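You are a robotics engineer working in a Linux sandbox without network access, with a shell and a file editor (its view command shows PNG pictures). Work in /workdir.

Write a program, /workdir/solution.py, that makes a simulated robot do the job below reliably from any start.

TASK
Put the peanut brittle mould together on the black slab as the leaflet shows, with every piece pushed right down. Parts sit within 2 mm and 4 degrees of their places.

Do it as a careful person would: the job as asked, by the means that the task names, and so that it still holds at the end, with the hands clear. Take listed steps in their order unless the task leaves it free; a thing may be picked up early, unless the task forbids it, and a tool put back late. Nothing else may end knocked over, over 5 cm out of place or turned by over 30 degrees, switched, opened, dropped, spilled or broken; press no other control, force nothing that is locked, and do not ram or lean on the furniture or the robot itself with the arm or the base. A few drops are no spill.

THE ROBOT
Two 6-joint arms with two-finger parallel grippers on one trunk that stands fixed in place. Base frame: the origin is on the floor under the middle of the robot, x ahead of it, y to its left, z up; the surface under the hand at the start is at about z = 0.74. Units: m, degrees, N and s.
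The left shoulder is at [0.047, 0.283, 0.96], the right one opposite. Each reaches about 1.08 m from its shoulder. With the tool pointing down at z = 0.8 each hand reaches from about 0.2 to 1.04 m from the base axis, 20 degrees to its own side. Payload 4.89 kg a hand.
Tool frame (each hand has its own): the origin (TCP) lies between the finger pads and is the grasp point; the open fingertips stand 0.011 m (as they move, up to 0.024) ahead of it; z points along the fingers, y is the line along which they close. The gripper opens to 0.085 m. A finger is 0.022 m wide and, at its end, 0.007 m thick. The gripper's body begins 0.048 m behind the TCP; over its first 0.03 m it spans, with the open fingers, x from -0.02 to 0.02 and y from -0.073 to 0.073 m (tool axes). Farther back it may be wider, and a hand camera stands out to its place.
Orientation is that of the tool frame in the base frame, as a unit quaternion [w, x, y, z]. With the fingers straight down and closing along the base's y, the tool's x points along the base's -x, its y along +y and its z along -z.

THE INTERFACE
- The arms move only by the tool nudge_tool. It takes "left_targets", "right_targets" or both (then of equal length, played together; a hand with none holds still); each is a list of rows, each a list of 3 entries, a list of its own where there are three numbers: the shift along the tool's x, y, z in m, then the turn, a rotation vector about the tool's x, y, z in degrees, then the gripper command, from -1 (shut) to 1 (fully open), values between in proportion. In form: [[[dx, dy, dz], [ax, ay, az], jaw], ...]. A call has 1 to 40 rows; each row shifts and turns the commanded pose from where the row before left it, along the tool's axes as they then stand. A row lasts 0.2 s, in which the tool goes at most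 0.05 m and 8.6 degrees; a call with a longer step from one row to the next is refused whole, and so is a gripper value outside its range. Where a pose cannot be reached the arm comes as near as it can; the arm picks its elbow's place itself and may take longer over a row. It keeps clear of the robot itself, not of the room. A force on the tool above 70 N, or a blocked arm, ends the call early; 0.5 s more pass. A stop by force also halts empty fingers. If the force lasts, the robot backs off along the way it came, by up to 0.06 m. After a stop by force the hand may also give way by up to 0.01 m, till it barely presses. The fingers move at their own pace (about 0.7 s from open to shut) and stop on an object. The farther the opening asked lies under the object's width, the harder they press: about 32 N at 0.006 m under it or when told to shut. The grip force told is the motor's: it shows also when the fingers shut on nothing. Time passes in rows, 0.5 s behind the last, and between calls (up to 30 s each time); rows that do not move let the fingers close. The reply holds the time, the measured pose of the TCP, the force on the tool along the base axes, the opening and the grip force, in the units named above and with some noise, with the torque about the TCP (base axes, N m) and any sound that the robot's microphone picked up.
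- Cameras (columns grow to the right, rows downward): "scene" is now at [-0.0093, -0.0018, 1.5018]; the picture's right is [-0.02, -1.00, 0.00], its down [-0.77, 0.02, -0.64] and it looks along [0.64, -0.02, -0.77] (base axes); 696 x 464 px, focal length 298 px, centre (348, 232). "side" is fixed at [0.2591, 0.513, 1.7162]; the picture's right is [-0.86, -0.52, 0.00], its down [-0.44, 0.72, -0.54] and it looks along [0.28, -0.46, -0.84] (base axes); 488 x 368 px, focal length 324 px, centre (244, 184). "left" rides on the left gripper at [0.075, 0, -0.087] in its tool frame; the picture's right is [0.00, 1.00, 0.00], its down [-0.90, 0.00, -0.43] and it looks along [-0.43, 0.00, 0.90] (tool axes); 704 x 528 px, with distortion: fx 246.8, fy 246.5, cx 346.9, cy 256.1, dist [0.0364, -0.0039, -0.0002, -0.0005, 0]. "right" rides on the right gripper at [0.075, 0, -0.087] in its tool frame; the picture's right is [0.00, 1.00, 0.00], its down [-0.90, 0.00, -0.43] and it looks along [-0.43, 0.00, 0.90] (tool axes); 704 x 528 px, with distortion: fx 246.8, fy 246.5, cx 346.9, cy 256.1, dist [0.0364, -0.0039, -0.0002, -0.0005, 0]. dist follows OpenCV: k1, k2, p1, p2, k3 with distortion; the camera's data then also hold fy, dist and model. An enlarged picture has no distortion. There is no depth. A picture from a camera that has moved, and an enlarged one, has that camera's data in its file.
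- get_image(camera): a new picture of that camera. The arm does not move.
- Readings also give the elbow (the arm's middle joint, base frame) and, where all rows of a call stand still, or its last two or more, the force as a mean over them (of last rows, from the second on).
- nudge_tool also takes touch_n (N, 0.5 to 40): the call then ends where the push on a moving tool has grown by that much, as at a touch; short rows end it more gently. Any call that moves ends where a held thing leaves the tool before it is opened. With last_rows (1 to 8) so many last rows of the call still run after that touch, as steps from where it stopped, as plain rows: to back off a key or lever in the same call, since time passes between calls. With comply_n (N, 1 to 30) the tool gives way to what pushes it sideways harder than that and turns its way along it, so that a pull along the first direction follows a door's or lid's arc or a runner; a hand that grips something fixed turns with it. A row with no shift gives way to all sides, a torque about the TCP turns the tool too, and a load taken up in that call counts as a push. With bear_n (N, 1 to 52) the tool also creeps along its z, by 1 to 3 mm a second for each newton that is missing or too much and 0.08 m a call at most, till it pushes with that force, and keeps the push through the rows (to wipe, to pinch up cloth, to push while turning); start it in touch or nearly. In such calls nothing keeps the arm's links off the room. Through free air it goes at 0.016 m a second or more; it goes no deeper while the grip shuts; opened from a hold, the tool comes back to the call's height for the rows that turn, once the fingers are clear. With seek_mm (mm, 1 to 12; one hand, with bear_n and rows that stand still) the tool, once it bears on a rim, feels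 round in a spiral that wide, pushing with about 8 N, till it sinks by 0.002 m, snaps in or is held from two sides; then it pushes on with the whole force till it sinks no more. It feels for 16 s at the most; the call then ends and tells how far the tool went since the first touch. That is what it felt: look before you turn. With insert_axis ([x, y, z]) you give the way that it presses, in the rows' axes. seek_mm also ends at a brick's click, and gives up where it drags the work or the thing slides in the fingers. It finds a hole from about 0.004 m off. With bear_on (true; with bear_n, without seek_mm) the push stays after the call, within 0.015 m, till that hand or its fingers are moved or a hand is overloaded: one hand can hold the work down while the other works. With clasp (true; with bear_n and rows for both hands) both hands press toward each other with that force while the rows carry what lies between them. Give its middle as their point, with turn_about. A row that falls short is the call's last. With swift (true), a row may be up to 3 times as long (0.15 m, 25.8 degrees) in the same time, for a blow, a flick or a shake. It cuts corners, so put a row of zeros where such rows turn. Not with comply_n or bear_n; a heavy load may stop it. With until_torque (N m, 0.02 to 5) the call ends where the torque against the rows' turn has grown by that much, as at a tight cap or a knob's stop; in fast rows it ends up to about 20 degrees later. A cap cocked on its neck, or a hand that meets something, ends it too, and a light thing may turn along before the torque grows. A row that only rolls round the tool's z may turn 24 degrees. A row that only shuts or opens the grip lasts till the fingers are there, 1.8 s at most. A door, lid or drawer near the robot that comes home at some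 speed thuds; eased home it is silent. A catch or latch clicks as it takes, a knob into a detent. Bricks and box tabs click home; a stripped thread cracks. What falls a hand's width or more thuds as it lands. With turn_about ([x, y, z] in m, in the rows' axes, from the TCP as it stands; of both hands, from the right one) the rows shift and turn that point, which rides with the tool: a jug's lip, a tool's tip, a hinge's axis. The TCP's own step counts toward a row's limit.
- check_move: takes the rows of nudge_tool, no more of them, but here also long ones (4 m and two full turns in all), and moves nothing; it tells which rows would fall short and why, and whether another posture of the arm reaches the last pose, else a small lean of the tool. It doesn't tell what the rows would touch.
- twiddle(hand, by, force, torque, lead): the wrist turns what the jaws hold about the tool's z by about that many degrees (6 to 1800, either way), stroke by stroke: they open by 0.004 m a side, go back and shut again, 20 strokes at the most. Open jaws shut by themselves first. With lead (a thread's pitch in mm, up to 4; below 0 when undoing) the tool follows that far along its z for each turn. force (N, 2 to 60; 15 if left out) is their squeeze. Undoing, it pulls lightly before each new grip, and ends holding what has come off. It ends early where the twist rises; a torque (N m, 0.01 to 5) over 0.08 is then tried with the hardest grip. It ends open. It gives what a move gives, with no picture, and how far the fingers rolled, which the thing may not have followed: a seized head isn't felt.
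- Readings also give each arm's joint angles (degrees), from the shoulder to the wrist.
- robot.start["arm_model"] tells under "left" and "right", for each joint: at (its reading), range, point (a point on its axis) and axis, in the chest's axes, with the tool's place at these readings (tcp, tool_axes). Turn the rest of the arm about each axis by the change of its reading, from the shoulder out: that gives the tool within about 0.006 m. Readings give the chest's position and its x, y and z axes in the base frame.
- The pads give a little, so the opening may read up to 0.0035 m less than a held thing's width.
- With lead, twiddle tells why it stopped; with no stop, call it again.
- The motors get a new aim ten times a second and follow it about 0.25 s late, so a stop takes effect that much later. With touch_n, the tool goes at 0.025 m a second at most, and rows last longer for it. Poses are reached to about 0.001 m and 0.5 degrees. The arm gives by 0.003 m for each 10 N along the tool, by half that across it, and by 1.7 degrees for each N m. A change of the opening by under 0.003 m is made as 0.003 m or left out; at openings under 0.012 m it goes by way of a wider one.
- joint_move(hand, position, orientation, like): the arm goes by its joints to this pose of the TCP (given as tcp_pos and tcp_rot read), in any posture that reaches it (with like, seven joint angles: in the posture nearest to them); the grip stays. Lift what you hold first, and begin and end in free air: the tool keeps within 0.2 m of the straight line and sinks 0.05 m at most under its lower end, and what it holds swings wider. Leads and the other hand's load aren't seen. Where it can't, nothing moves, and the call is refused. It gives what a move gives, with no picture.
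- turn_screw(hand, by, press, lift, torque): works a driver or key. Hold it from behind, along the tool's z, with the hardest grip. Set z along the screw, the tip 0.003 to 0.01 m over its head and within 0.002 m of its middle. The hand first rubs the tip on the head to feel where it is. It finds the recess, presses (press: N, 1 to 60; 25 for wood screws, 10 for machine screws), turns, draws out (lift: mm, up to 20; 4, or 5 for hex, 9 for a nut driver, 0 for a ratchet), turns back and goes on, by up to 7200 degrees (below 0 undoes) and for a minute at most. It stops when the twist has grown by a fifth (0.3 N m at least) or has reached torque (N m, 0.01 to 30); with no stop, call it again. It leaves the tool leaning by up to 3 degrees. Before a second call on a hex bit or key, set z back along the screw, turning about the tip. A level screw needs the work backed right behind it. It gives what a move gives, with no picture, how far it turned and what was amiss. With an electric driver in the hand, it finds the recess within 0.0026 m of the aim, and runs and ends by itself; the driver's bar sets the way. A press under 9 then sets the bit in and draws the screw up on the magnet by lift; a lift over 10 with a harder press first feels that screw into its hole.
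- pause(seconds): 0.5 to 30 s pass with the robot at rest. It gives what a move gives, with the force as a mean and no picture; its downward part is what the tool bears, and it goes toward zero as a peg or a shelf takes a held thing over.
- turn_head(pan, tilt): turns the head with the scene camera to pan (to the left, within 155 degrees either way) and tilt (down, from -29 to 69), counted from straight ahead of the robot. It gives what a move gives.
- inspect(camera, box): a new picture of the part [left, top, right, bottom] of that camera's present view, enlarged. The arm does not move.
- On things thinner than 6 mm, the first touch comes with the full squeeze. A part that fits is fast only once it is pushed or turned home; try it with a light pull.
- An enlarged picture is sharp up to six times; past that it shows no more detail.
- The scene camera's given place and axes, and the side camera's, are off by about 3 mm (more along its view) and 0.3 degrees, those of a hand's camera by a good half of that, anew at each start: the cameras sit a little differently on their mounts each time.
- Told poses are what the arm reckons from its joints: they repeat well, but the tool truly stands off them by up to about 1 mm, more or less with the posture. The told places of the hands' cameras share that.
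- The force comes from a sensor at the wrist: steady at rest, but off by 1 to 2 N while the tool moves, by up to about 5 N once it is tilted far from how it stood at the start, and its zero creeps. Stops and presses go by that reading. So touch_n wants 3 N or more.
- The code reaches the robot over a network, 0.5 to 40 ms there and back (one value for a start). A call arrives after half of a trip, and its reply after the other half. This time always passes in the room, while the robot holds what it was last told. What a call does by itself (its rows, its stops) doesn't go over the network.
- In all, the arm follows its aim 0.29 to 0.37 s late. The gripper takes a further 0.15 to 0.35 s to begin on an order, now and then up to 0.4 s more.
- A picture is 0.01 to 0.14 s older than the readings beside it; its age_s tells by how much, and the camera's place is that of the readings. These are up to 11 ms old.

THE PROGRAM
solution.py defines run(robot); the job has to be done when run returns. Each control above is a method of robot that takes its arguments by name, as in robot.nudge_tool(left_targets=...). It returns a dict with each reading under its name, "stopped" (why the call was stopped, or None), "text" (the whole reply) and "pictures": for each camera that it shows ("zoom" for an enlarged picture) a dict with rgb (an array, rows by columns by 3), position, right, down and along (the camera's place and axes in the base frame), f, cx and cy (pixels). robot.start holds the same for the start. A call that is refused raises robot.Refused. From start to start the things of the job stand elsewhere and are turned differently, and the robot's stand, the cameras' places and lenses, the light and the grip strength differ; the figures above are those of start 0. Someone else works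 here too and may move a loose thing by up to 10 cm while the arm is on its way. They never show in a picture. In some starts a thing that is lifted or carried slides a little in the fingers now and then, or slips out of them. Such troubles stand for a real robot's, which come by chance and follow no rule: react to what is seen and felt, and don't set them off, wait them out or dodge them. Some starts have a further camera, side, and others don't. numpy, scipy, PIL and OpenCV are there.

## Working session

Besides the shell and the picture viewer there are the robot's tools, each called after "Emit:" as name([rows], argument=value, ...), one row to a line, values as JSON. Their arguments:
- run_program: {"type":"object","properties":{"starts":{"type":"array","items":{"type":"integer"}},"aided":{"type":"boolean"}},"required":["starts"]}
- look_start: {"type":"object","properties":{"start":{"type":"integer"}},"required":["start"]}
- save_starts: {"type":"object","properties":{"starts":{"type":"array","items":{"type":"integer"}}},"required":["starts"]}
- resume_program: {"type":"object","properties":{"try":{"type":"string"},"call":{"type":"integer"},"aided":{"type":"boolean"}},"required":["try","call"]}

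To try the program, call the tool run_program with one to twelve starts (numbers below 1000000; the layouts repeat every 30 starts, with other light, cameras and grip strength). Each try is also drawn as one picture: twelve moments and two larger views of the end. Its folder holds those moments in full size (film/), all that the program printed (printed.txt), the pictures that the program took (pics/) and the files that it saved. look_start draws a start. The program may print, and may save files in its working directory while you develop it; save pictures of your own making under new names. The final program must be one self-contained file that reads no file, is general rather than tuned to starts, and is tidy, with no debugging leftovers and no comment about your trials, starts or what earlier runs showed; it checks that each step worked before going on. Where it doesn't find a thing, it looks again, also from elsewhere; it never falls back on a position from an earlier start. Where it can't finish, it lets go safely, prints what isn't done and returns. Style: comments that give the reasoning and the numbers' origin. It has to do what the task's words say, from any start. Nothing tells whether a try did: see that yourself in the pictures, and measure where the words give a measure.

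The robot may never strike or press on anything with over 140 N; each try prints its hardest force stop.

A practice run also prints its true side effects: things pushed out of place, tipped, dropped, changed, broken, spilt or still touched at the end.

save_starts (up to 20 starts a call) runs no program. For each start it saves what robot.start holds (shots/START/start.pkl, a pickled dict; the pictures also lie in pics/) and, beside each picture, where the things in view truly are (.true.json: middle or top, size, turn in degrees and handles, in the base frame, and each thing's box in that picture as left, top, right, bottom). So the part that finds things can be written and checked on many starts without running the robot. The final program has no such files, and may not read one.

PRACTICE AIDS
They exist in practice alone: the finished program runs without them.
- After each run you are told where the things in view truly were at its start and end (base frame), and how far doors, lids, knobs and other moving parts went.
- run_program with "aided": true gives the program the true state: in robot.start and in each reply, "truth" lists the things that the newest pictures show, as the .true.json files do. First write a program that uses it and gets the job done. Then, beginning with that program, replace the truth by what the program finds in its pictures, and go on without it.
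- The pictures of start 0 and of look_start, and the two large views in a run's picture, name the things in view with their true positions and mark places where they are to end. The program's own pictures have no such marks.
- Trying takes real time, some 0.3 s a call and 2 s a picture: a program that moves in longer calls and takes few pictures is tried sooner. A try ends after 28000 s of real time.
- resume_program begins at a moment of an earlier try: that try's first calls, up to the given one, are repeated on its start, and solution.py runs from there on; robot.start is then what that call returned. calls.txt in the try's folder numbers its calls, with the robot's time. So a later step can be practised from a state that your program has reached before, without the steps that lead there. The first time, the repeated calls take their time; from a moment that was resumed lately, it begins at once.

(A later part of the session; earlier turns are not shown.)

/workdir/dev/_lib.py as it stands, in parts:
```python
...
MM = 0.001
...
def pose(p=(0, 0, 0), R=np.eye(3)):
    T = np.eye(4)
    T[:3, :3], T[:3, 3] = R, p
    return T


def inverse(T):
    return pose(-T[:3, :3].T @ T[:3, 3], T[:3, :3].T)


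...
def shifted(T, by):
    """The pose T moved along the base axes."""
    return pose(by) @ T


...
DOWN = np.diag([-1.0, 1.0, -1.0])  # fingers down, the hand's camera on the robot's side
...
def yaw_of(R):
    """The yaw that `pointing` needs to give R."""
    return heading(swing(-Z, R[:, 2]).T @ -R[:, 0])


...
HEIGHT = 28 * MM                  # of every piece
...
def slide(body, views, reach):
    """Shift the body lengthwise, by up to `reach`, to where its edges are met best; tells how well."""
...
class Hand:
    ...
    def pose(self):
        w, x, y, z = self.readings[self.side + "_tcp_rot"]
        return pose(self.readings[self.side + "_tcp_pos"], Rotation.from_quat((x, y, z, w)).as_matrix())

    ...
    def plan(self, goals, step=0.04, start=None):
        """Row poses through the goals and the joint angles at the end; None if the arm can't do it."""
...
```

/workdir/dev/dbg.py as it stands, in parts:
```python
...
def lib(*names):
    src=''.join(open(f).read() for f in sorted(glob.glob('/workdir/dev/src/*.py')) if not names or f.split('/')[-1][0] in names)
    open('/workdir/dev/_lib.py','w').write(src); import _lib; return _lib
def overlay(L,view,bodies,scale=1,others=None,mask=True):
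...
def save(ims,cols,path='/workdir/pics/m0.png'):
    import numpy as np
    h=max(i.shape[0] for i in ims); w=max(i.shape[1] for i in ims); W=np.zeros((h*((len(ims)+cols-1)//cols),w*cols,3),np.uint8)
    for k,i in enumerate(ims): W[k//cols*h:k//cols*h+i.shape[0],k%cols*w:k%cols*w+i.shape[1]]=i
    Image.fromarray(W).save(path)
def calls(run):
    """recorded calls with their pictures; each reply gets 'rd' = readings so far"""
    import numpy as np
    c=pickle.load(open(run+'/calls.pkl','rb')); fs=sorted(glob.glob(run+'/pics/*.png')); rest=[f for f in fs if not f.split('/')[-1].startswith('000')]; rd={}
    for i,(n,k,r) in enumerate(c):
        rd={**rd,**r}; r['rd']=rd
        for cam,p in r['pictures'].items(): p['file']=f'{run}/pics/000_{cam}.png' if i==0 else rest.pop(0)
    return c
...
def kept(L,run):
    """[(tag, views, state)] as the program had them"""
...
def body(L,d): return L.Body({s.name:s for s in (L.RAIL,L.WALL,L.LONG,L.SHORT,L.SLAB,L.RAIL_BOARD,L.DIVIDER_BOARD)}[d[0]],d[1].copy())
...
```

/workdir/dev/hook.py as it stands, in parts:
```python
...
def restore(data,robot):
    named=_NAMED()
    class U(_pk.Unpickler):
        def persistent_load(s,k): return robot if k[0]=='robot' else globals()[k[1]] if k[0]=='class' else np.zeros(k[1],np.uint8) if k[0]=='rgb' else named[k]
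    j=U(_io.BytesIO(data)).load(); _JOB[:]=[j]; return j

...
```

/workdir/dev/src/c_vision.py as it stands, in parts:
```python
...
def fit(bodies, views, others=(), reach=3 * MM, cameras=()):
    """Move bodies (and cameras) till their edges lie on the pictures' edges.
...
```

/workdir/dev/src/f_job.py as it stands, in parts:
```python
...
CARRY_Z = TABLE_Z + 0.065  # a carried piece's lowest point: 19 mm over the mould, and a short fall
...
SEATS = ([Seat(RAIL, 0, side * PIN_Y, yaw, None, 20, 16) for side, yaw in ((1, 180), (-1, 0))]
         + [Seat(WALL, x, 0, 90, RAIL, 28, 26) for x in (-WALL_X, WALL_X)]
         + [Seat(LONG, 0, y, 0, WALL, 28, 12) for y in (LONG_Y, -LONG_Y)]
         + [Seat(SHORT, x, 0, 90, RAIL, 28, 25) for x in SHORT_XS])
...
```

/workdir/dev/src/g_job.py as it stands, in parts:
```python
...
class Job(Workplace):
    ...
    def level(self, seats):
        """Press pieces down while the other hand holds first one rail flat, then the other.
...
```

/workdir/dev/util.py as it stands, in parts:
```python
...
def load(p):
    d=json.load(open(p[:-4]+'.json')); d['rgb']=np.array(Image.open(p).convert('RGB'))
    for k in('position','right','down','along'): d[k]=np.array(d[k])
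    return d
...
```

```bash
cd /workdir; grep -v -E "measure|shut|found|board|camera|mould|line up" runs/036_start2/log.txt | cut -c1-170 | sed -n '14,200p'; echo; grep -E "room|slab|choose" runs/036_start3/log.txt | cut -c1-170
```

```text
[64]    pressed 1 0.2 0.2 [ 0.4 -0.7  0.9]
[67]    TRUE [0.609, 0.121] r0(0 -0 0 t0) r1(1 -0 0 t0)
[67] choose right end wall      [ 572.7 -388.9  754. ] yaw  -44.37 pitch -0.12 roll  -0.26 cost 25.5 hold [ 0.  0. 19.] [ 0.  0. -1.] 0.026
[78]       in hand [-0.52 -0.57  0.48] [0.   0.   0.05] [0.75 0.48]
[81]    down to 24.5 [-0.8  0.3  3.9] [ 0.31 -0.08] [ 0.18 -0.4   0.12]
[82]    pushed to -0.9 [-4.4 -2.3 10.6] [ 0.98 -0.37]
[87]    pressed 2 -0.2 -0.3 [0.7 0.  1.1]
[89] TROUBLE the left arm did not get there: None
[93] choose right end wall      [ 730.1 -353.1  745.5] yaw   51.43 pitch  0.73 roll  89.50 cost 30.6 hold [46. 21.  0.] [ 0. -1.  0.] 0.044
[94] TROUBLE the left arm did not get there: None
[96] choose right end wall      [ 730.1 -353.1  745.5] yaw   51.43 pitch  0.73 roll  89.50 cost 30.6 hold [46. 21.  0.] [ 0. -1.  0.] 0.044
[104] hand over right [0. 1. 0.] 0.046 yaws 180 0
[117]       in hand [-0.12 -0.34 -0.11] [0.   0.14 0.06] [0.8  0.62]
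[120]    down to 24.1 [-0.1 -0.1  2.2] [-0.91  0.74] [-0.22  0.21  0.43]
[121]    pushed to -1.9 [-1.4  0.8  5.8] [-0.31  0.04]
[126]    pressed 3 0.3 0.3 [ 0.7 -0.3  1.3]
[130]    hold 0 right [132] sank 0.2 [-3.   5.6 45.2] 1
[135]    pressed 2 4.8 0.3 [0.8 0.2 1.3]
[138]    pressed 2 0.2 0.2 [ 0.  -0.1  2.3]
[142]    hold 1 right [145] sank 0.5 [ 0.2  0.2 46.2] 2
[148]    pressed 2 0.2 0.1 [-0.5  0.   2.8]
[153]    hold 0 left [155] sank 0.2 [ 2.2  6.1 46.4] 1
[158]    pressed 3 -0.2 -0.4 [0.2 0.1 1.7]
[162]    hold 1 left [165] sank 0.1 [ 0.4  0.5 46.3] 2
[168]    pressed 3 2.7 -0.4 [2.  1.  2.5]
[172]    pressed 3 -0.4 -0.4 [1.9 1.1 2.5]
[176]    hold 0 left [178] sank 0.1 [-0.5  4.6 43.4] 1
[181]    pressed 3 -0.2 -0.2 [0.8 0.7 2.1]
[186]    TRUE [0.61, 0.121] r0(0 -0 0 t0) r1(-0 -1 0 t0) e2(0 -0 0 t0) e3(-0 -1 0 t0)
[186] choose left long divider  [641.4 339.9 763.7] yaw    4.58 pitch  0.12 roll  -0.33 cost 22.6 hold [-27.   0.  19.] [ 0.  0. -1.] 0.019
[196]       in hand [ 0.75 -0.52 -0.23] [ 0.    0.01 -0.01] [0.89 0.48]
[199]    down to 8.5 [ 0.4 -0.2  0.8] [0.11 0.05] [-0.42  0.07  0.02]
[200]    pushed to -0.6 [-1.6  1.1  9.1] [ 0.33 -0.25]
[205]    pressed 4 0.3 0.3 [0.  0.6 2.8]
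[208]    TRUE [0.61, 0.121] r0(0 -0 0 t0) r1(-0 -0 0 t0) e2(0 -0 0 t0) e3(-0 0 0 t0) l4(-0 -0 0 t2)
[208] choose left long divider  [637.9 383.7 763.6] yaw    4.51 pitch -0.08 roll  -0.60 cost 23.0 hold [-27.   0.  19.] [ 0.  0. -1.] 0.019
[218]       in hand [ 0.37 -0.22 -0.21] [0.   0.02 0.03] [0.9  0.41]
[221]    down to 10.2 [0.4 0.6 5.5] [ 0.62 -0.71] [-0.52  0.27 -0.21]
[222]    pushed to -0.8 [-3.8  2.1 13. ] [ 0.17 -0.22]
[227]    pressed 5 0.4 0.3 [ 0.1 -0.1  1.8]
[230]    TRUE [0.61, 0.121] r0(0 -0 0 t0) r1(-0 -0 0 t0) e2(0 -0 0 t1) e3(-0 0 0 t2) l4(1 -0 0 t1) l5(0 -0 0 t1)
[230] choose right short divider [628.3 -76.  763.5] yaw    2.50 pitch  0.07 roll   0.91 cost 22.3 hold [ 0.  0. 19.] [ 0.  0. -1.] 0.019
[241]       in hand [-0.02  0.08  0.35] [0.   0.   0.05] [0.78 0.57]
[245]    down to 25.5 [-0.2 -0.1  0.9] [-0.05  0.57] [ 0.37 -0.63  0.4 ]
[249]    down to 25.5 [ 0.4 -3.1 -1.5] [-0.14  1.47] [ 0.6  -0.63  0.29]
[253]    down to 25.2 [-0.3  0.7  0.7] [-0.05  0.17] [ 0.14 -0.75  0.4 ]
[257]    down to 23.9 [3.7 0.1 1.9] [1.46 0.35] [ 0.14 -0.4   0.4 ]
[258]    pushed to 1.0 [ 0.3 -1.7 11.4] [1.93 0.44]
[264]    pressed 6 0.3 -0.7 [2.7 0.3 4.2]
[268]    pressed 6 -0.1 -0.7 [ 0.4 -0.3  4.8]
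[271]    TRUE [0.61, 0.121] r0(0 -1 1 t3) r1(-0 -1 0 t0) e2(1 -1 1 t0) e3(-0 -1 0 t2) l4(-0 -1 0 t0) l5(0 -1 0 t2) s6(0 -1 0 t1)
[271] choose right short divider [ 629.8 -115.   763.9] yaw    2.56 pitch -0.18 roll   1.13 cost 22.7 hold [ 0.  0. 19.] [ 0.  0. -1.] 0.019
[281]       in hand [-0.02  0.27  0.41] [0.   0.01 0.09] [0.8  0.62]
[285]    down to 26.1 [-1.7 -1.1 -0.1] [-0.08  0.51] [-0.25 -0.4   0.34]
[289]    down to 25.7 [ 2.3  0.1 -0.5] [0.83 0.99] [-0.25 -0.75  0.11]
[293]    down to 25.4 [-2.4  2.2  2.7] [ 0.41 -0.2 ] [-0.36 -0.97 -0.  ]
[297]    down to 24.8 [ 3.6  0.7 -0.4] [ 1.21 -0.01] [-0.36 -0.86 -0.46]
[298]    pushed to 1.2 [ 1.7 -1.2  9.3] [0.84 0.3 ]
[304]    pressed 7 0.5 -0.2 [1.7 1.  2.6]
[307]    TRUE [0.61, 0.121] r0(0 -1 1 t3) r1(1 -1 0 t0) e2(1 -1 0 t0) e3(-0 -1 0 t2) l4(1 -1 0 t1) l5(0 -1 0 t1) s6(0 -1 0 t1) s7(0 -1 0 t0)
[307] choose right short divider [ 631.2 -154.   764.1] yaw    2.51 pitch  0.14 roll   0.57 cost 23.1 hold [ 0.  0. 19.] [ 0.  0. -1.] 0.019
[315] TROUBLE a short divider slipped out of the fingers
[323] choose right short divider [ 633.1 -192.6  764.9] yaw -177.51 pitch -0.19 roll   0.72 cost 23.5 hold [ 0.  0. 19.] [ 0.  0. -1.] 0.019
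[333]       in hand [-0.07  0.27  0.32] [ 0.   -0.01  0.05] [0.77 0.55]
[337]    down to 24.5 [1.4 1.2 0.3] [0.63 0.12] [-0.27  0.14  0.12]
[338]    pushed to 1.2 [-2.   0.7 10.4] [0.69 0.14]
[344]    pressed 8 -0.1 -0.4 [0.  0.  2.8]
[347]    TRUE [0.61, 0.121] r0(0 -1 1 t3) r1(-0 -1 0 t0) e2(1 -1 1 t0) e3(-0 -1 0 t2) l4(1 -1 0 t1) l5(0 -1 0 t1) s6(0 -1 0 t1) s7(0 -1 0 t0) s8(0 -1 0 t1)
[347] choose right short divider [ 635.1 -231.2  765.3] yaw    2.42 pitch  0.04 roll   0.07 cost 23.9 hold [ 0.  0. 19.] [ 0.  0. -1.] 0.019
[357]       in hand [-0.42 -0.01  0.41] [0.   0.01 0.12] [0.77 0.65]
[361]    down to 24.5 [0.7 0.  1.1] [0.27 0.14] [-0.2   0.   -0.36]
[362]    pushed to 0.8 [-1.2 -1.4  9.5] [0.63 0.43]
[368]    pressed 9 0.1 -5.4 [ 0.3 -0.5  2.9]
[372]    pressed 9 -5.7 -5.8 [-0.2 -0.4  2.6]
[373] TROUBLE the short divider is not right down
[377] slab slab          [610.8 154.2 749. ] yaw  -90.61 pitch -0.00 roll  -0.00 [0.81 0.32]
[383]    TRUE [0.61, 0.121] r0(0 -1 1 t3) r1(-0 -1 0 t0) e2(1 -1 1 t0) e3(-0 -1 0 t2) l4(-0 -1 0 t1) l5(0 -1 0 t1) s6(0 -1 0 t1) s7(0 -0 0 t0) s8(0 -1 0 t1) s9(0 -1 0 t1)
[387]    pressed 2 -7.5 -13.3 [0.4 0.1 0.6]
[390]    pressed 2 -7.6 -18.2 [0.7 0.1 0.2]
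[393]    pressed 2 -6.6 -17.8 [0.2 0.  0.7]
[398]    pressed 3 -7.1 -13.5 [ 0.2 -0.2  0.5]
[401]    pressed 3 -7.2 -17.9 [ 0.4 -0.6  0.4]
[404]    pressed 3 -7.2 -17.9 [ 0.2 -0.4  0.5]
[409]    pressed 10 -0.8 -0.8 [0.  1.6 2. ]
[422] choose right end wall      [609.2  12.3 772.3] yaw  179.53 pitch -0.62 roll   1.96 cost 1.8 hold [ 0.  0. 19.] [ 0.  0. -1.] 0.026
[431] TROUBLE the right arm did not get there: None
[433] TROUBLE the right arm did not get there: None
[436]       in hand [ 0.15  0.54 -1.23] [-0.   -0.03 -0.03] [0.61 0.36]
[436] TROUBLE the end wall or its seat does not show as it should
[440] TROUBLE the table does not feel free where it looked so
[444] TROUBLE the table does not feel free where it looked so
[448] TROUBLE the table does not feel free where it looked so
[452] real 1664 cpu 48 sim 910.6

[5] slab slab          [743.  133.9 749. ] yaw  -84.51 pitch -0.00 roll  -0.00 [0.67 0.57]
[7] room 0.177 0.598
[10] slab slab          [743.3 129.5 749. ] yaw  -84.95 pitch  0.00 roll  -0.00 [0.87 0.81]
[23] choose left rail          [743.7 434.4 762. ] yaw    1.79 pitch -0.27 roll   0.45 cost 23.4 hold [ 0.  0. 19.] [ 0.  0. -1.] 0.036
[49] choose left rail          [664.6 540.7 759.4] yaw  -25.00 pitch  2.68 roll 176.35 cost 24.5 hold [  0.   0. -19.] [0. 0. 1.] 0.036
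[71] choose right end wall      [ 747.5 -354.3  761.9] yaw   79.39 pitch  6.88 roll   0.32 cost 25.4 hold [ 0.  0. 19.] [ 0.  0. -1.] 0.026
```

```bash
cd /workdir; cat dev/tr.py; python3 - <<'E'
import pickle,numpy as np
def dump(run,a,b,names):
    C=pickle.load(open(f'runs/{run}/calls.pkl','rb'))
    for i in range(a,b):
        n,k,r=C[i]
        if n!='nudge_tool': continue
        side='left' if 'left_targets' in k else 'right'
        T=r.get('truth') or []
        s=[t for t in T if t['name']=='stone slab']
        c=np.array(s[0]['centre']) if s else 0
        print(i,side,np.round(np.array(r[side+'_tcp_pos'])*1000,1),r[side+'_wrist_force'],r[side+'_torque'],(r['stopped'] or '')[:14],[(t['name'][:6],*np.round((np.array(t['centre'])-c)*1000).astype(int)[:2].tolist(),t['tilt'],[round(z*1000)-758 for z in t['foot_top_z']]) for t in T if t['name'] in names and np.abs(np.array(t['centre'])-c)[:2].max()<0.14])
dump('036_start4',204,222,('long divider','end wall'))
print()
dump('036_start11',116,126,('grooved rail','end wall'))
E
```

```text
"""tr.py RUN a b : truth of the mould per call (aided runs)"""
import pickle,sys,numpy as np
c=pickle.load(open('/workdir/runs/%s/calls.pkl'%sys.argv[1],'rb')); last=None
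slab=next(t for _,_,r in c for t in r.get('truth',[]) if t['name']=='stone slab'); s=np.array(slab['centre'])
for i in range(int(sys.argv[2]),min(int(sys.argv[3])+1,len(c))):
    n,k,r=c[i]; out=[]
    for t in r.get('truth',[]):
        d=np.array(t['centre'])-s
        if t['name'].split()[-1] in('rail','wall','divider') and abs(d[0])<.12 and abs(d[1])<.17:
            out.append('%s(%d,%d) t%d %d-%d|'%(t['name'][0],round(d[0]*1e3),round(d[1]*1e3),t['tilt'],*[round(z*1e3)-758 for z in t['foot_top_z']]))
    out=' '.join(sorted(out))
    if out!=last: print(i,n,r.get('time_s'),out)
    last=out
204 left [570.  258.1 838.9] [0.4, 0.2, -1.2] [-0.01, 0.05, 0.02]  [('long d', 22, 0, 1, [0, 28]), ('end wa', 2, 108, 1, [0, 30]), ('end wa', -1, -108, 2, [0, 28])]
205 left [576.6 -48.  838.1] [0.5, 0.0, -1.0] [0.0, 0.06, 0.01]  [('long d', -19, 13, 1, [47, 79]), ('long d', 22, 0, 1, [0, 28]), ('end wa', 2, 108, 1, [0, 30]), ('end wa', -1, -108, 2, [0, 28])]
207 left [576.4 -59.9 822.6] [0.3, 0.4, -0.7] [-0.06, 0.03, 0.01]  [('long d', -20, 1, 1, [31, 63]), ('long d', 22, 0, 1, [0, 28]), ('end wa', 2, 108, 1, [0, 30]), ('end wa', -1, -108, 2, [0, 28])]
208 left [575.5 -58.7 823.7] [0.4, 0.1, -0.9] [-0.02, 0.05, 0.01]  [('long d', -21, 2, 1, [32, 64]), ('long d', 22, 0, 1, [0, 28]), ('end wa', 2, 108, 1, [0, 30]), ('end wa', -1, -108, 2, [0, 28])]
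209 left [575.7 -59.5 808.6] [0.5, -0.7, -1.3] [0.12, 0.08, -0.01] stopped in row [('long d', -21, 2, 0, [19, 48]), ('long d', 21, 0, 1, [0, 28]), ('end wa', 2, 108, 0, [0, 28]), ('end wa', -2, -108, 2, [0, 28])]
210 left [575.7 -59.  809.8] [0.8, 0.2, -2.5] [0.07, 0.05, -0.05]  [('long d', -21, 2, 0, [21, 50]), ('long d', 21, 0, 1, [0, 29]), ('end wa', 2, 109, 1, [0, 30]), ('end wa', -2, -107, 2, [0, 31])]
211 left [575.2 -59.3 810.1] [3.1, 2.2, -3.1] [0.05, 0.04, -0.05]  [('long d', -21, 2, 1, [21, 50]), ('long d', 21, 0, 2, [0, 29]), ('end wa', 2, 108, 1, [0, 30]), ('end wa', -2, -108, 2, [0, 31])]
212 left [575.  -59.7 807.5] [1.2, -0.4, -1.9] [0.1, 0.0, -0.01] stopped in row [('long d', -22, 1, 1, [18, 48]), ('long d', 21, 0, 1, [0, 29]), ('end wa', 1, 108, 0, [0, 28]), ('end wa', -2, -108, 2, [0, 28])]
213 left [574.8 -59.7 808.6] [3.1, -0.2, -3.5] [0.09, -0.07, -0.02]  [('long d', -22, 2, 1, [19, 49]), ('long d', 21, 0, 0, [1, 29]), ('end wa', 1, 108, 1, [0, 30]), ('end wa', -2, -108, 2, [1, 29])]
214 left [575.7 -59.5 809.6] [-0.8, -0.2, -2.5] [0.11, 0.03, 0.01]  [('long d', -21, 2, 1, [20, 50]), ('long d', 21, 0, 1, [1, 30]), ('end wa', 2, 108, 1, [0, 31]), ('end wa', -2, -108, 2, [1, 31])]
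215 left [575.8 -59.7 807.5] [-1.0, -0.5, -0.7] [0.16, 0.06, -0.03] stopped in row [('long d', -21, 2, 1, [18, 48]), ('long d', 21, 0, 1, [0, 29]), ('end wa', 2, 108, 0, [0, 28]), ('end wa', -2, -108, 2, [0, 28])]
216 left [576.3 -59.5 808.7] [-2.4, -0.2, -2.9] [0.15, 0.09, -0.03]  [('long d', -20, 2, 1, [18, 50]), ('long d', 21, 0, 1, [1, 29]), ('end wa', 2, 108, 1, [0, 30]), ('end wa', -2, -108, 2, [0, 29])]
217 left [576.  -59.8 808.8] [-0.5, 0.1, -1.4] [0.19, 0.06, -0.03] stopped in row [('long d', -21, 1, 1, [19, 50]), ('long d', 21, -1, 1, [1, 29]), ('end wa', 2, 108, 1, [0, 30]), ('end wa', -2, -108, 2, [0, 30])]
218 left [575.9 -59.6 807.3] [-0.7, -0.4, -0.6] [0.11, 0.09, -0.02] stopped in row [('long d', -21, 1, 1, [17, 48]), ('long d', 21, -1, 1, [0, 29]), ('end wa', 2, 108, 0, [0, 28]), ('end wa', -2, -108, 2, [0, 28])]
219 left [576.4 -59.6 808. ] [-2.1, 0.1, -2.8] [0.17, 0.13, -0.04]  [('long d', -20, 1, 1, [18, 50]), ('long d', 21, 0, 1, [1, 29]), ('end wa', 2, 108, 1, [0, 30]), ('end wa', -2, -108, 2, [0, 29])]
220 left [576.1 -59.8 808.4] [-0.1, 0.4, -2.6] [0.13, 0.12, -0.03] stopped in row [('long d', -21, 1, 1, [19, 50]), ('long d', 21, -1, 1, [1, 29]), ('end wa', 2, 108, 1, [0, 30]), ('end wa', -2, -108, 2, [0, 30])]
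221 left [575.9 -59.8 806.8] [-0.2, -0.6, -1.4] [0.16, 0.11, -0.03] stopped in row [('long d', -21, 1, 1, [16, 48]), ('long d', 21, -1, 1, [0, 29]), ('end wa', 2, 108, 0, [0, 28]), ('end wa', -2, -108, 2, [0, 28])]

116 right [ 419.9 -402.  1070.2] [0.6, 0.4, -0.2] [-0.06, 0.09, 0.0]  [('groove', -73, 0, 0, [0, 28]), ('groove', 73, 0, 0, [0, 28]), ('end wa', 1, 108, 0, [0, 28]), ('end wa', -130, -2, 45, [69, 96])]
117 left [665.  -10.6 838.2] [0.1, 0.0, 0.0] [0.02, 0.01, 0.0]  [('groove', -73, 0, 0, [0, 28]), ('groove', 73, 0, 0, [0, 28]), ('end wa', 1, 108, 0, [0, 28]), ('end wa', 11, -109, 2, [45, 78])]
119 left [658.   -9.9 825.5] [0.0, 0.3, 0.6] [-0.01, -0.02, 0.01]  [('groove', -73, 0, 0, [0, 28]), ('groove', 73, 0, 0, [0, 28]), ('end wa', 1, 108, 0, [0, 28]), ('end wa', 4, -108, 2, [33, 65])]
120 left [658.   -9.9 825.5] [0.3, -0.2, 0.5] [0.04, 0.02, 0.01]  [('groove', -73, 0, 0, [0, 28]), ('groove', 73, 0, 0, [0, 28]), ('end wa', 1, 108, 0, [0, 28]), ('end wa', 4, -108, 2, [33, 65])]
121 left [657.3  -9.8 816.6] [-1.0, 0.5, 3.5] [0.04, -0.16, 0.04]  [('groove', -73, 0, 0, [0, 28]), ('groove', 73, 0, 0, [0, 28]), ('end wa', 1, 108, 0, [0, 28]), ('end wa', 3, -109, 1, [25, 56])]
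122 left [657.1  -9.7 816.7] [3.2, 0.0, 0.6] [0.03, -0.09, 0.0]  [('groove', -73, 0, 0, [0, 28]), ('groove', 73, 0, 0, [0, 28]), ('end wa', 1, 108, 0, [0, 28]), ('end wa', 3, -108, 1, [25, 56])]
123 left [657.8 -10.6 796.6] [-0.5, 2.1, 17.9] [0.06, 0.08, -0.09]  [('groove', -73, 0, 0, [0, 28]), ('groove', 73, 0, 0, [0, 28]), ('end wa', 1, 108, 0, [0, 28]), ('end wa', 3, -109, 4, [19, 56])]
124 left [657.7 -10.5 796.6] [1.0, 0.0, 0.1] [0.02, 0.12, -0.01]  [('groove', -73, 0, 0, [0, 28]), ('groove', 73, 0, 0, [0, 28]), ('end wa', 1, 108, 0, [0, 28]), ('end wa', 3, -109, 4, [19, 56])]
125 left [656.6  -9.8 832.8] [-0.1, 0.2, 0.0] [0.0, -0.05, 0.0]  [('groove', -73, 0, 0, [0, 28]), ('groove', 73, 0, 0, [0, 28]), ('end wa', 1, 108, 0, [0, 28]), ('end wa', 3, -109, 4, [19, 56])]
```

```bash
cd /workdir; cat dev/dbg.py; echo ------; cat dev/t10.py; echo -----; cat dev/util.py | head -60; grep -n "def slide" -A28 dev/src/d_find.py; ls runs/036_start11/pics | tr '\n' ' '
```

```text
import pickle,glob,json,time,sys
from PIL import Image
sys.path.insert(0,'/workdir/dev')
from util import load
def lib(*names):
    src=''.join(open(f).read() for f in sorted(glob.glob('/workdir/dev/src/*.py')) if not names or f.split('/')[-1][0] in names)
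    open('/workdir/dev/_lib.py','w').write(src); import _lib; return _lib
def overlay(L,view,bodies,scale=1,others=None,mask=True):
    np,cv2=L.np,L.cv2
    im=view.rgb.clip(0,255).astype(np.uint8)
    im=cv2.resize(im,None,fx=scale,fy=scale,interpolation=cv2.INTER_CUBIC)
    if mask:
        cs,_=cv2.findContours(cv2.resize(view.free,None,fx=scale,fy=scale,interpolation=0),cv2.RETR_LIST,cv2.CHAIN_APPROX_SIMPLE); cv2.drawContours(im,cs,-1,(0,128,255),1)
    for b in bodies:
        p,d=L.visible_edges(b,view,bodies if others is None else others)
        uv,n,sc=view.locate(L.apply(b.T,p),d@b.T[:3,:3].T); r=view.response(uv,n,np.hypot(.35e-3*sc,.7))
        for q,k in zip((uv+.5)*scale-.5,r):
            x,y=int(round(q[0])),int(round(q[1])); im[max(y-(scale>1),0):y+1,max(x-(scale>1),0):x+1]=(0,255,0) if k>.35 else (255,0,255)
    return im
def save(ims,cols,path='/workdir/pics/m0.png'):
    import numpy as np
    h=max(i.shape[0] for i in ims); w=max(i.shape[1] for i in ims); W=np.zeros((h*((len(ims)+cols-1)//cols),w*cols,3),np.uint8)
    for k,i in enumerate(ims): W[k//cols*h:k//cols*h+i.shape[0],k%cols*w:k%cols*w+i.shape[1]]=i
    Image.fromarray(W).save(path)
def calls(run):
    """recorded calls with their pictures; each reply gets 'rd' = readings so far"""
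    import numpy as np
    c=pickle.load(open(run+'/calls.pkl','rb')); fs=sorted(glob.glob(run+'/pics/*.png')); rest=[f for f in fs if not f.split('/')[-1].startswith('000')]; rd={}
    for i,(n,k,r) in enumerate(c):
        rd={**rd,**r}; r['rd']=rd
        for cam,p in r['pictures'].items(): p['file']=f'{run}/pics/000_{cam}.png' if i==0 else rest.pop(0)
    return c
def pic(p):
    import numpy as np
    return {**p,'rgb':np.array(Image.open(p['file']).convert('RGB'))}
def show(L,b):
    R=b.T[:3,:3]; np=L.np
    return '%-13s %s yaw %7.2f pitch %5.2f roll %6.2f'%(b.shape.name,(b.centre*1000).round(1),L.heading(R[:,0]),np.degrees(np.arcsin(R[2,0])),np.degrees(np.arctan2(R[2,1],R[2,2])))
def kept(L,run):
    """[(tag, views, state)] as the program had them"""
    c=calls(run); out=[]
    for k in pickle.load(open(run+'/keep.pkl','rb')):
        def make(more=(),k=k):
            vs=[]
            for n,T,hid,*cast in k["views"]:
                p=pic(next(iter(c[n][2]['pictures'].values())))
                vs.append(L.View(p,L.inverse(L.camera_pose(p))@T,hid+list(more),*cast))
            return vs
        out.append((k['tag'],make,k['state'],k['call']))
    return out
def body(L,d): return L.Body({s.name:s for s in (L.RAIL,L.WALL,L.LONG,L.SHORT,L.SLAB,L.RAIL_BOARD,L.DIVIDER_BOARD)}[d[0]],d[1].copy())
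def truth(s):
    out={}
    for f in sorted(glob.glob(f'/workdir/shots/{s%30}/pics/*.true.json')):
        for t in json.load(open(f))['things']: out[(t['name'],tuple(t['centre']))]=t
    return list(out.values())
------
from dbg import *; L=lib(); from _lib import *
run,side,a,b=sys.argv[1:5]
c=pickle.load(open(f'/workdir/runs/{run}/calls.pkl','rb'))
for i in range(int(a),int(b)+1):
    n,k,r=c[i]
    if side+'_tcp_pos' not in r: print(i,n); continue
    w,x,y,z=r[side+'_tcp_rot']; R=Rotation.from_quat((x,y,z,w)).as_matrix()
    print(i,r['time_s'],len(k.get(side+'_targets',[])),k.get('touch_n'),(np.array(r[side+'_tcp_pos'])*1000).round(1),'F',(R.T@r[side+'_wrist_force']).round(1),'T',(R.T@r[side+'_torque']).round(2),r[side+'_finger_gap'],r[side+'_grasp_force'],(r['stopped'] or '')[:150],[l for l in r['text'].splitlines() if 'sound' in l or 'heard' in l])
-----
import json,numpy as np,cv2
from PIL import Image
def load(p):
    d=json.load(open(p[:-4]+'.json')); d['rgb']=np.array(Image.open(p).convert('RGB'))
    for k in('position','right','down','along'): d[k]=np.array(d[k])
    return d
def proj(d,X):
    q=np.asarray(X)-d['position']; z=q@d['along']; x=q@d['right']/z; y=q@d['down']/z
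    if 'dist' in d:
        k1,k2,p1,p2,k3=d['dist']; r=x*x+y*y; s=1+k1*r+k2*r*r
        x,y=x*s+2*p1*x*y+p2*(r+2*x*x),y*s+p1*(r+2*y*y)+2*p2*x*y
    return np.stack([d['cx']+d['f']*x,d['cy']+d.get('fy',d['f'])*y],-1)
def rect(d,o,a,b,ra,rb,ppm,grid=10):
    A=np.arange(ra[0],ra[1],1/ppm); B=np.arange(rb[1],rb[0],-1/ppm)
    X=np.array(o)+A[None,:,None]*np.array(a)/1000+B[:,None,None]*np.array(b)/1000
    uv=(proj(d,X)-0.5).astype(np.float32)
    im=cv2.remap(d['rgb'],uv[...,0],uv[...,1],cv2.INTER_CUBIC)
    if grid:
      for t in range(int(np.ceil(ra[0])),int(ra[1])):
        x=int(round((t-ra[0])*ppm))
        if t%grid==0: cv2.line(im,(x,0),(x,14),(0,255,255),1); cv2.putText(im,str(t),(x+2,24),0,0.35,(0,0,255),1)
        elif ppm>=5: cv2.line(im,(x,0),(x,5),(0,255,255),1)
    return im
def edges(prof,x,thr):
    g=np.linalg.norm(np.gradient(cv2.GaussianBlur(prof.astype(np.float32)[None],(0,0),2)[0],axis=0),axis=1)
    return [(round(float(x[i]),2),int(g[i]*10)) for i in range(1,len(g)-1) if g[i]>thr and g[i]>=g[i-1] and g[i]>g[i+1]]
95:def slide(body, views, reach):
96-    """Shift the body lengthwise, by up to `reach`, to where its edges are met best; tells how well."""
97-    steps = np.arange(0, reach, 2.2 / views[0].locate(body.centre, X)[2])  # about two pixels each
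98-    shifts = np.r_[steps, -steps[1:]][:, None] * body.T[:3, 0]
99-    score, count = -0.03 * np.linalg.norm(shifts, axis=1) / MM * (reach < 0.01), 0
100-    for view in views:
101-        point, direction = visible_edges(body, view, anywhere=True)
102-        some = (np.arange(len(point)) % 2 == 0) | (np.abs(direction[:, 0]) < 0.9)
103-        point, direction = apply(body.T, point[some]), direction[some] @ body.T[:3, :3].T
104-        count += len(point)
105-        normal, uv = view.locate(point, direction)[1], view.project(point + shifts[:, None])[0]
106-        score += ((view.response(uv, normal, 1.3) - 0.25) * (view.at(view.free, uv) > 0)).sum(1)
107-    body.T = shifted(body.T, shifts[score.argmax()])
108-    return score.max() / count
109-
110-
111-def level(body, views, others):
112-    """The roll of a thin piece shows poorly; within a few degrees of a face, it rests on that face."""
113-    off = wrap(heading(body.T[2, 2:0:-1]), 90)
114-    if abs(off) < 8:
115-        body.T = body.T @ pose(R=turn(-off * X))
116-        fit([(body, SURVEYED)], views, others, 2 * MM)
117-
118-
119-def material(body, views, others=()):
120-    """How much of the body has its material's colour.  Steel mirrors, so only its top counts."""
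121-    shares = []
122-    grid = np.column_stack([np.linspace(-0.92, 0.92, 20), np.tile((0.5, -0.5), 10), np.tile((0.5, -0.5), 10)])
123-    for view in views:
000_left.json 000_left.png 000_right.json 000_right.png 000_scene.json 000_scene.png 000_side.json 000_side.png 001_zoom.json 001_zoom.png 002_zoom.json 002_zoom.png 006_zoom.json 006_zoom.png 008_zoom.json 008_zoom.png 012_zoom.json 012_zoom.png 015_zoom.json 015_zoom.png 017_zoom.json 017_zoom.png 020_zoom.json 020_zoom.png 024_zoom.json 024_zoom.png 027_zoom.json 027_zoom.png 029_zoom.json 029_zoom.png 032_zoom.json 032_zoom.png 034_zoom.json 034_zoom.png 042_zoom.json 042_zoom.png 058_zoom.json 058_zoom.png 060_zoom.json 060_zoom.png 063_zoom.json 063_zoom.png 071_zoom.json 071_zoom.png 085_zoom.json 085_zoom.png 089_zoom.json 089_zoom.png 091_zoom.json 091_zoom.png 099_zoom.json 099_zoom.png 123_zoom.json 123_zoom.png 126_zoom.json 126_zoom.png 134_zoom.json 134_zoom.png 136_zoom.json 136_zoom.png 145_zoom.json 145_zoom.png 193_zoom.json 193_zoom.png 195_zoom.json 195_zoom.png 197_zoom.json 197_zoom.png 199_zoom.json 199_zoom.png 202_zoom.json 202_zoom.png 204_zoom.json 204_zoom.png 206_zoom.json 206_zoom.png 212_zoom.json 212_zoom.png 221_zoom.json 221_zoom.png 223_zoom.json 223_zoom.png 225_zoom.json 225_zoom.png 227_zoom.json 227_zoom.png 230_zoom.json 230_zoom.png 237_zoom.json 237_zoom.png 239_zoom.json 239_zoom.png 248_zoom.json 248_zoom.png 
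```

```bash
cd /workdir/dev; cat > t15.py <<'E'
"""t15.py RUN CALL.. : line-up pictures with the in-hand model before and after the fit"""
from dbg import *; L=lib(); from _lib import *
import builtins; L.log=lambda *a,**k:None
ims=[]
for run,call in zip(sys.argv[1::2],sys.argv[2::2]):
    for tag,make,st,n in kept(L,'/workdir/runs/'+run):
        if tag=='line_up' and n==int(call):
            v,=make(); h=[h for h in st['hands'].values() if h['held']][0]
            p=body(L,h['held']); p.T=h['pose']@h['grip']; print(h['grip'].round(3))
            ims.append(overlay(L,v,[p],mask=False))
            slide(p,[v],6*MM); T=p.T; print((inverse(h['pose']@h['grip'])@p.T)[:3,3]/MM)
            fit([(p,(2,0.7,1.5,0.05,0.3,0.3))],[v],reach=1.5*MM); ims.append(overlay(L,v,[p],mask=False))
save(ims,2)
E
python3 t15.py 036_start11 118 036_start4 206; python3 -c "
from PIL import Image; print(Image.open('/workdir/pics/m0.png').size)"
```

```text
[[-1.   -0.    0.    0.  ]
 [-0.    1.   -0.    0.  ]
 [-0.    0.   -1.    0.02]
 [ 0.    0.    0.    1.  ]]
[-3.69090654  0.          0.        ]
[[ 1.     0.     0.002 -0.027]
 [ 0.    -1.    -0.    -0.   ]
 [ 0.002  0.    -1.     0.019]
 [ 0.     0.     0.     1.   ]]
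[ 7.99115170e-01 -1.11022302e-13  0.00000000e+00]
(1408, 1050)
```

View /workdir/pics/m0.png

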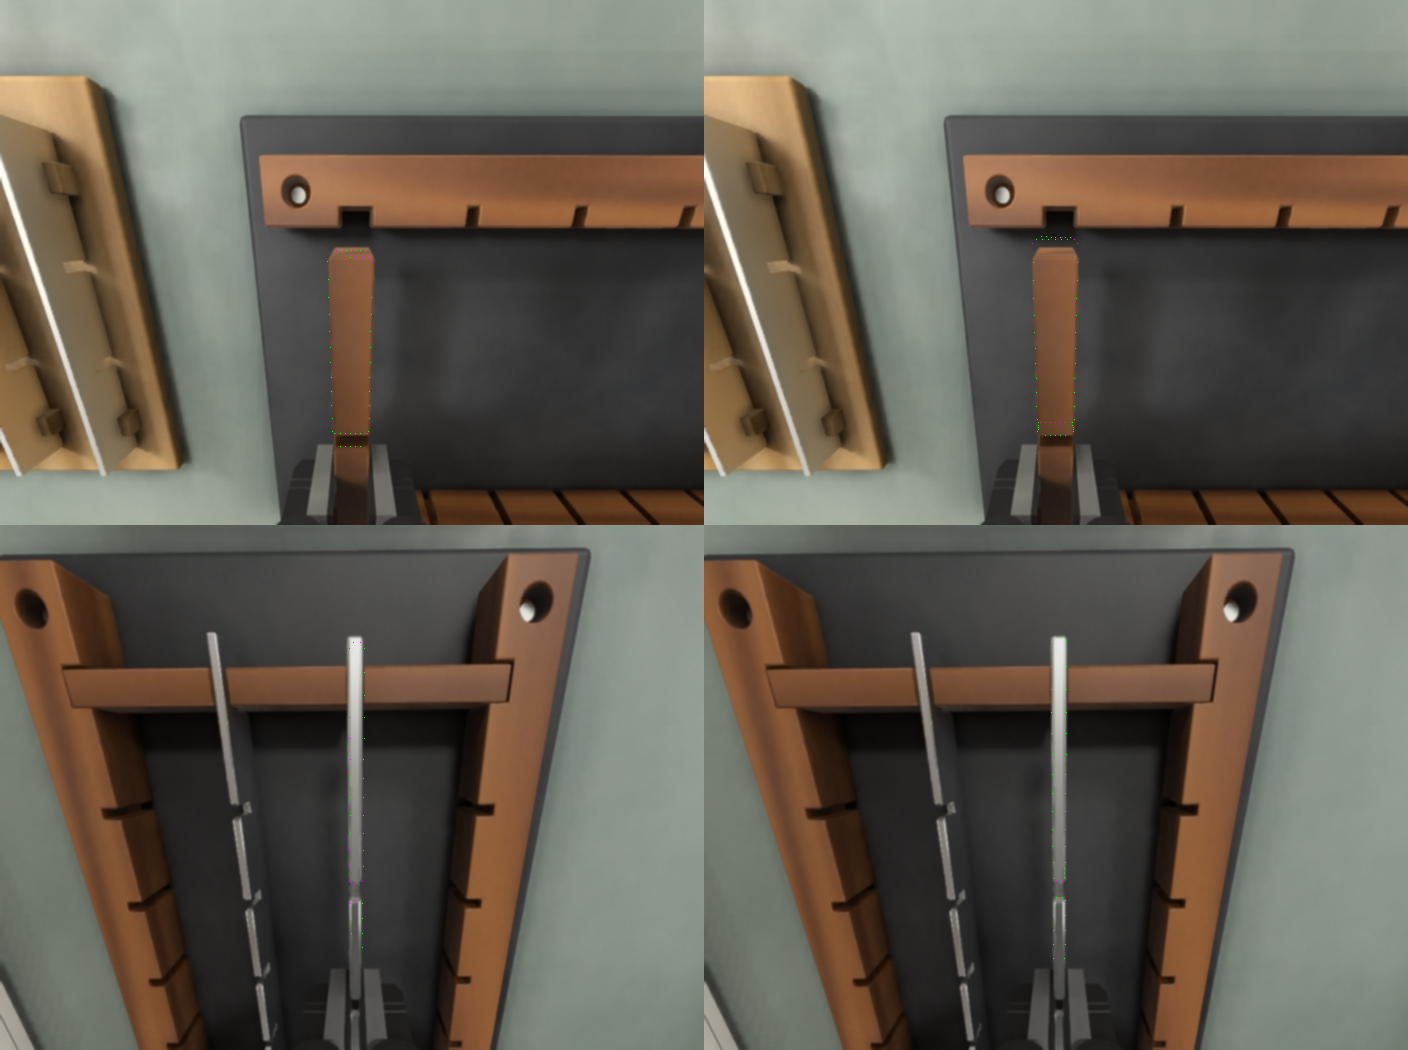

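```bash
cd /workdir
cd dev; cat > t16.py <<'E'
"""restore a job snapshot offline: from t16 import *; job=get(run,call)"""
from dbg import *
import subprocess,importlib
src=''.join(open(f).read() for f in sorted(glob.glob('/workdir/dev/src/*.py')))+open('/workdir/dev/hook.py').read()
open('/workdir/dev/_full.py','w').write(src)
import _full as L
from _full import *
L.log=lambda *a,**k:print(*a,**k)
def get(run,call):
    return restore(pickle.load(open(f'/workdir/runs/{run}/snap.pkl','rb'))[call],None)
E
python3 - <<'E'
from t16 import *
job=get('036_start3',80); h=job.right; seat=SEATS[2]
print(h.pose.round(3),h.joints,job.leaflet)
target=job.target(seat)
over=shifted(target, Z * (CARRY_Z + HEIGHT / 2 - target[2, 3])) @ inverse(h.grip)
print(yaw_of(over[:3,:3]),h.plan([over]) is not None, h.grip.round(3))
for y in (0.1,0.15,0.2,0.22,0.24):
  for x in (0.65,0.7,0.75,0.8):
    print((x,y),h.plan([pose((x,y,0.84),DOWN)]) is not None,h.plan([pose((x,y,0.79),DOWN)]) is not None,end=' | ')
  print()
print(h.chain.points.round(3),h.chain.low,h.chain.high)
E
```

```text
[[-0.191 -0.981  0.018  0.749]
 [-0.973  0.192  0.126 -0.356]
 [-0.127  0.007 -0.992  0.847]
 [ 0.     0.     0.     1.   ]] [ -8.4  35.6  88.3 123.8  82.7 -87.4] [(array([[1.        , 0.        , 0.        , 1.01999842],
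       [0.        , 1.        , 0.        , 0.13393682],
       [0.        , 0.        , 1.        , 0.875     ],
       [0.        , 0.        , 0.        , 1.        ]]), array([0.105, 0.27 , 0.135]))]
5.51339877942721 False [[-1.     0.     0.001  0.   ]
 [ 0.     1.    -0.    -0.   ]
 [-0.001 -0.    -1.     0.019]
 [ 0.     0.     0.     1.   ]]
(0.65, 0.1) True True | (0.7, 0.1) True True | (0.75, 0.1) True True | (0.8, 0.1) True True | 
(0.65, 0.15) True True | (0.7, 0.15) True True | (0.75, 0.15) True True | (0.8, 0.15) False False | 
(0.65, 0.2) True True | (0.7, 0.2) True True | (0.75, 0.2) False False | (0.8, 0.2) False False | 
(0.65, 0.22) True True | (0.7, 0.22) True True | (0.75, 0.22) False False | (0.8, 0.22) False False | 
(0.65, 0.24) True True | (0.7, 0.24) False True | (0.75, 0.24) False False | (0.8, 0.24) False False | 
[[ 0.06  -0.42   0.96 ]
 [ 0.039 -0.284  0.96 ]
 [ 0.096 -0.407  1.383]
 [ 0.478 -0.349  1.319]
 [ 0.459 -0.223  1.319]
 [ 0.558 -0.208  1.219]] [-170.  -95.    2.  -66. -170. -175.] [170. 112. 164. 273. 170. 175.]
```

```bash
cd /workdir; python3 - <<'E'
import pickle,numpy as np
C=pickle.load(open('runs/036_start2/calls.pkl','rb'))
print([k for k in C[240][2] if k!='truth']); print(C[240][2]['text'][:900])
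for i in (132,): print(C[i][2]['text'][:1200])
E
```

```text
['stopped', 'text', 'time_s', 'left_tcp_pos', 'left_tcp_rot', 'left_wrist_force', 'left_mean force', 'left_torque', 'left_finger_gap', 'left_grasp_force', 'left_joint angles', 'left_elbow', 'right_tcp_pos', 'right_tcp_rot', 'right_wrist_force', 'right_mean force', 'right_torque', 'right_finger_gap', 'right_grasp_force', 'right_joint angles', 'right_elbow', "right joints allow a turn about the tool's z of", 'chest position', 'chest axes', 'head pan, tilt', 'pictures']
time_s: 519.1
left_tcp_pos: [0.4178, 0.4795, 1.0682]
left_tcp_rot: [0.001, -0.001, 1.0, -0.002]
left_wrist_force: [0.0, -0.8, -0.1]
left_mean force: [0.14, -0.46, 0.25]
left_torque: [0.09, 0.01, 0.02]
left_finger_gap: 0.0853
left_grasp_force: 0.1
left_joint angles: [-31.3, -21.0, 0.0, 117.8, 96.8, 89.8, -31.1]
left_elbow: [-0.0669, 0.3351, 1.3568]
right_tcp_pos: [0.6248, 0.19, 0.8375]
right_tcp_rot: [-0.004, 0.005, 1.0, 0.001]
right_wrist_force: [1.2, -0.4, -0.3]
right_mean force: [0.95, -0.34, -0.35]
right_torque: [0.01, 0.15, -0.02]
right_finger_gap: 0.0028
right_grasp_force: 27.0
right_joint angles: [37.8, 55.2, 0.0, 52.9, 107.9, 89.6, 38.4]
right_elbow: [0.3321, -0.2001, 1.2018]
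right joints allow a turn about the tool's z of: [130.0, -210.0]
chest position: [-0.0001, -0.0001, 0.96]
chest axes: [[1.0, 0.0, 0.0], [0.0, 1.0, 0.0], [0.0, 0.0, 1.0]]
head pan, tilt: [3.3, 49.2]
time_s: 291.4
left_tcp_pos: [0.6094, 0.2404, 0.8494]
left_tcp_rot: [0.001, 0.0, 1.0, -0.003]
left_wrist_force: [-0.2, -0.4, -0.2]
left_mean force: [-0.09, -0.44, -0.21]
left_torque: [0.05, -0.04, 0.01]
left_finger_gap: 0.0
left_grasp_force: 25.9
left_joint angles: [4.6, 23.4, 0.0, 108.1, 131.6, 89.7, 4.6]
left_elbow: [0.2279, 0.4, 1.3502]
right_tcp_pos: [0.6826, -0.0003, 0.8096]
right_tcp_rot: [0.002, 0.004, 1.0, 0.002]
right_wrist_force: [-5.2, -3.1, 45.6]
right_mean force: [-4.94, -3.11, 44.77]
right_still pressing with: 45
right_torque: [-0.13, 0.37, -0.03]
right_finger_gap: 0.0
right_grasp_force: 22.1
right_joint angles: [23.6, 45.8, 0.0, 75.8, 121.9, 89.9, 24.1]
right_elbow: [0.336, -0.2911, 1.2561]
right joints allow a turn about the tool's z of: [150.0, -200.0]
chest position: [-0.001, -0.0002, 0.9599]
chest axes: [[1.0, 0.0, 0.0012], [0.0, 1.0, 0.0001], [-0.0012, -0.0001, 1.0]]
head pan, tilt: [3.3, 49.2]
```

```bash
cd /workdir; python3 - <<'E'
import pickle,glob,numpy as np
for f in sorted(glob.glob('runs/*/calls.pkl')):
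    try: C=pickle.load(open(f,'rb'))
    except Exception as e: continue
    shut=None
    for i,(n,k,r) in enumerate(C):
        if r.get('stopped') and 'left the tool' in r['stopped']:
            side='left' if 'left hand' in r['stopped'] else 'right'
            # time since the fingers shut
            j=i-1
            while j>0 and (side+'_finger_gap' not in C[j][2] or C[j][2][side+'_grasp_force']>10): j-=1
            print(f[5:-10],i,side,'calls since shut',i-j,'dt %.1f'%(r['time_s']-C[j+1][2].get('time_s',0)),np.round(np.array(r[side+'_tcp_pos'])-C[j+1][2][side+'_tcp_pos'],3),r['stopped'][:18],len(k[side+'_targets']))
E
```

```text
016_start0 32 left calls since shut 3 dt 4.3 [ 0.014 -0.188  0.056] stopped in row 9 ( 17
016_start0 164 left calls since shut 2 dt 1.9 [-0.     0.001  0.057] stopped in row 8 ( 8
016_start0 351 right calls since shut 2 dt 1.6 [-0.001 -0.063 -0.001] stopped in row 2 ( 2
031_start0 117 left calls since shut 2 dt 1.9 [ 0.    -0.     0.053] stopped in row 8 ( 8
031_start0 133 left calls since shut 2 dt 1.9 [ 0.    -0.     0.056] stopped in row 8 ( 8
036_start11 182 right calls since shut 8 dt 11.4 [-0.189  0.051 -0.018] stopped in row 6 ( 16
036_start2 315 right calls since shut 2 dt 1.6 [0.    0.    0.043] stopped in row 6 ( 8
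```

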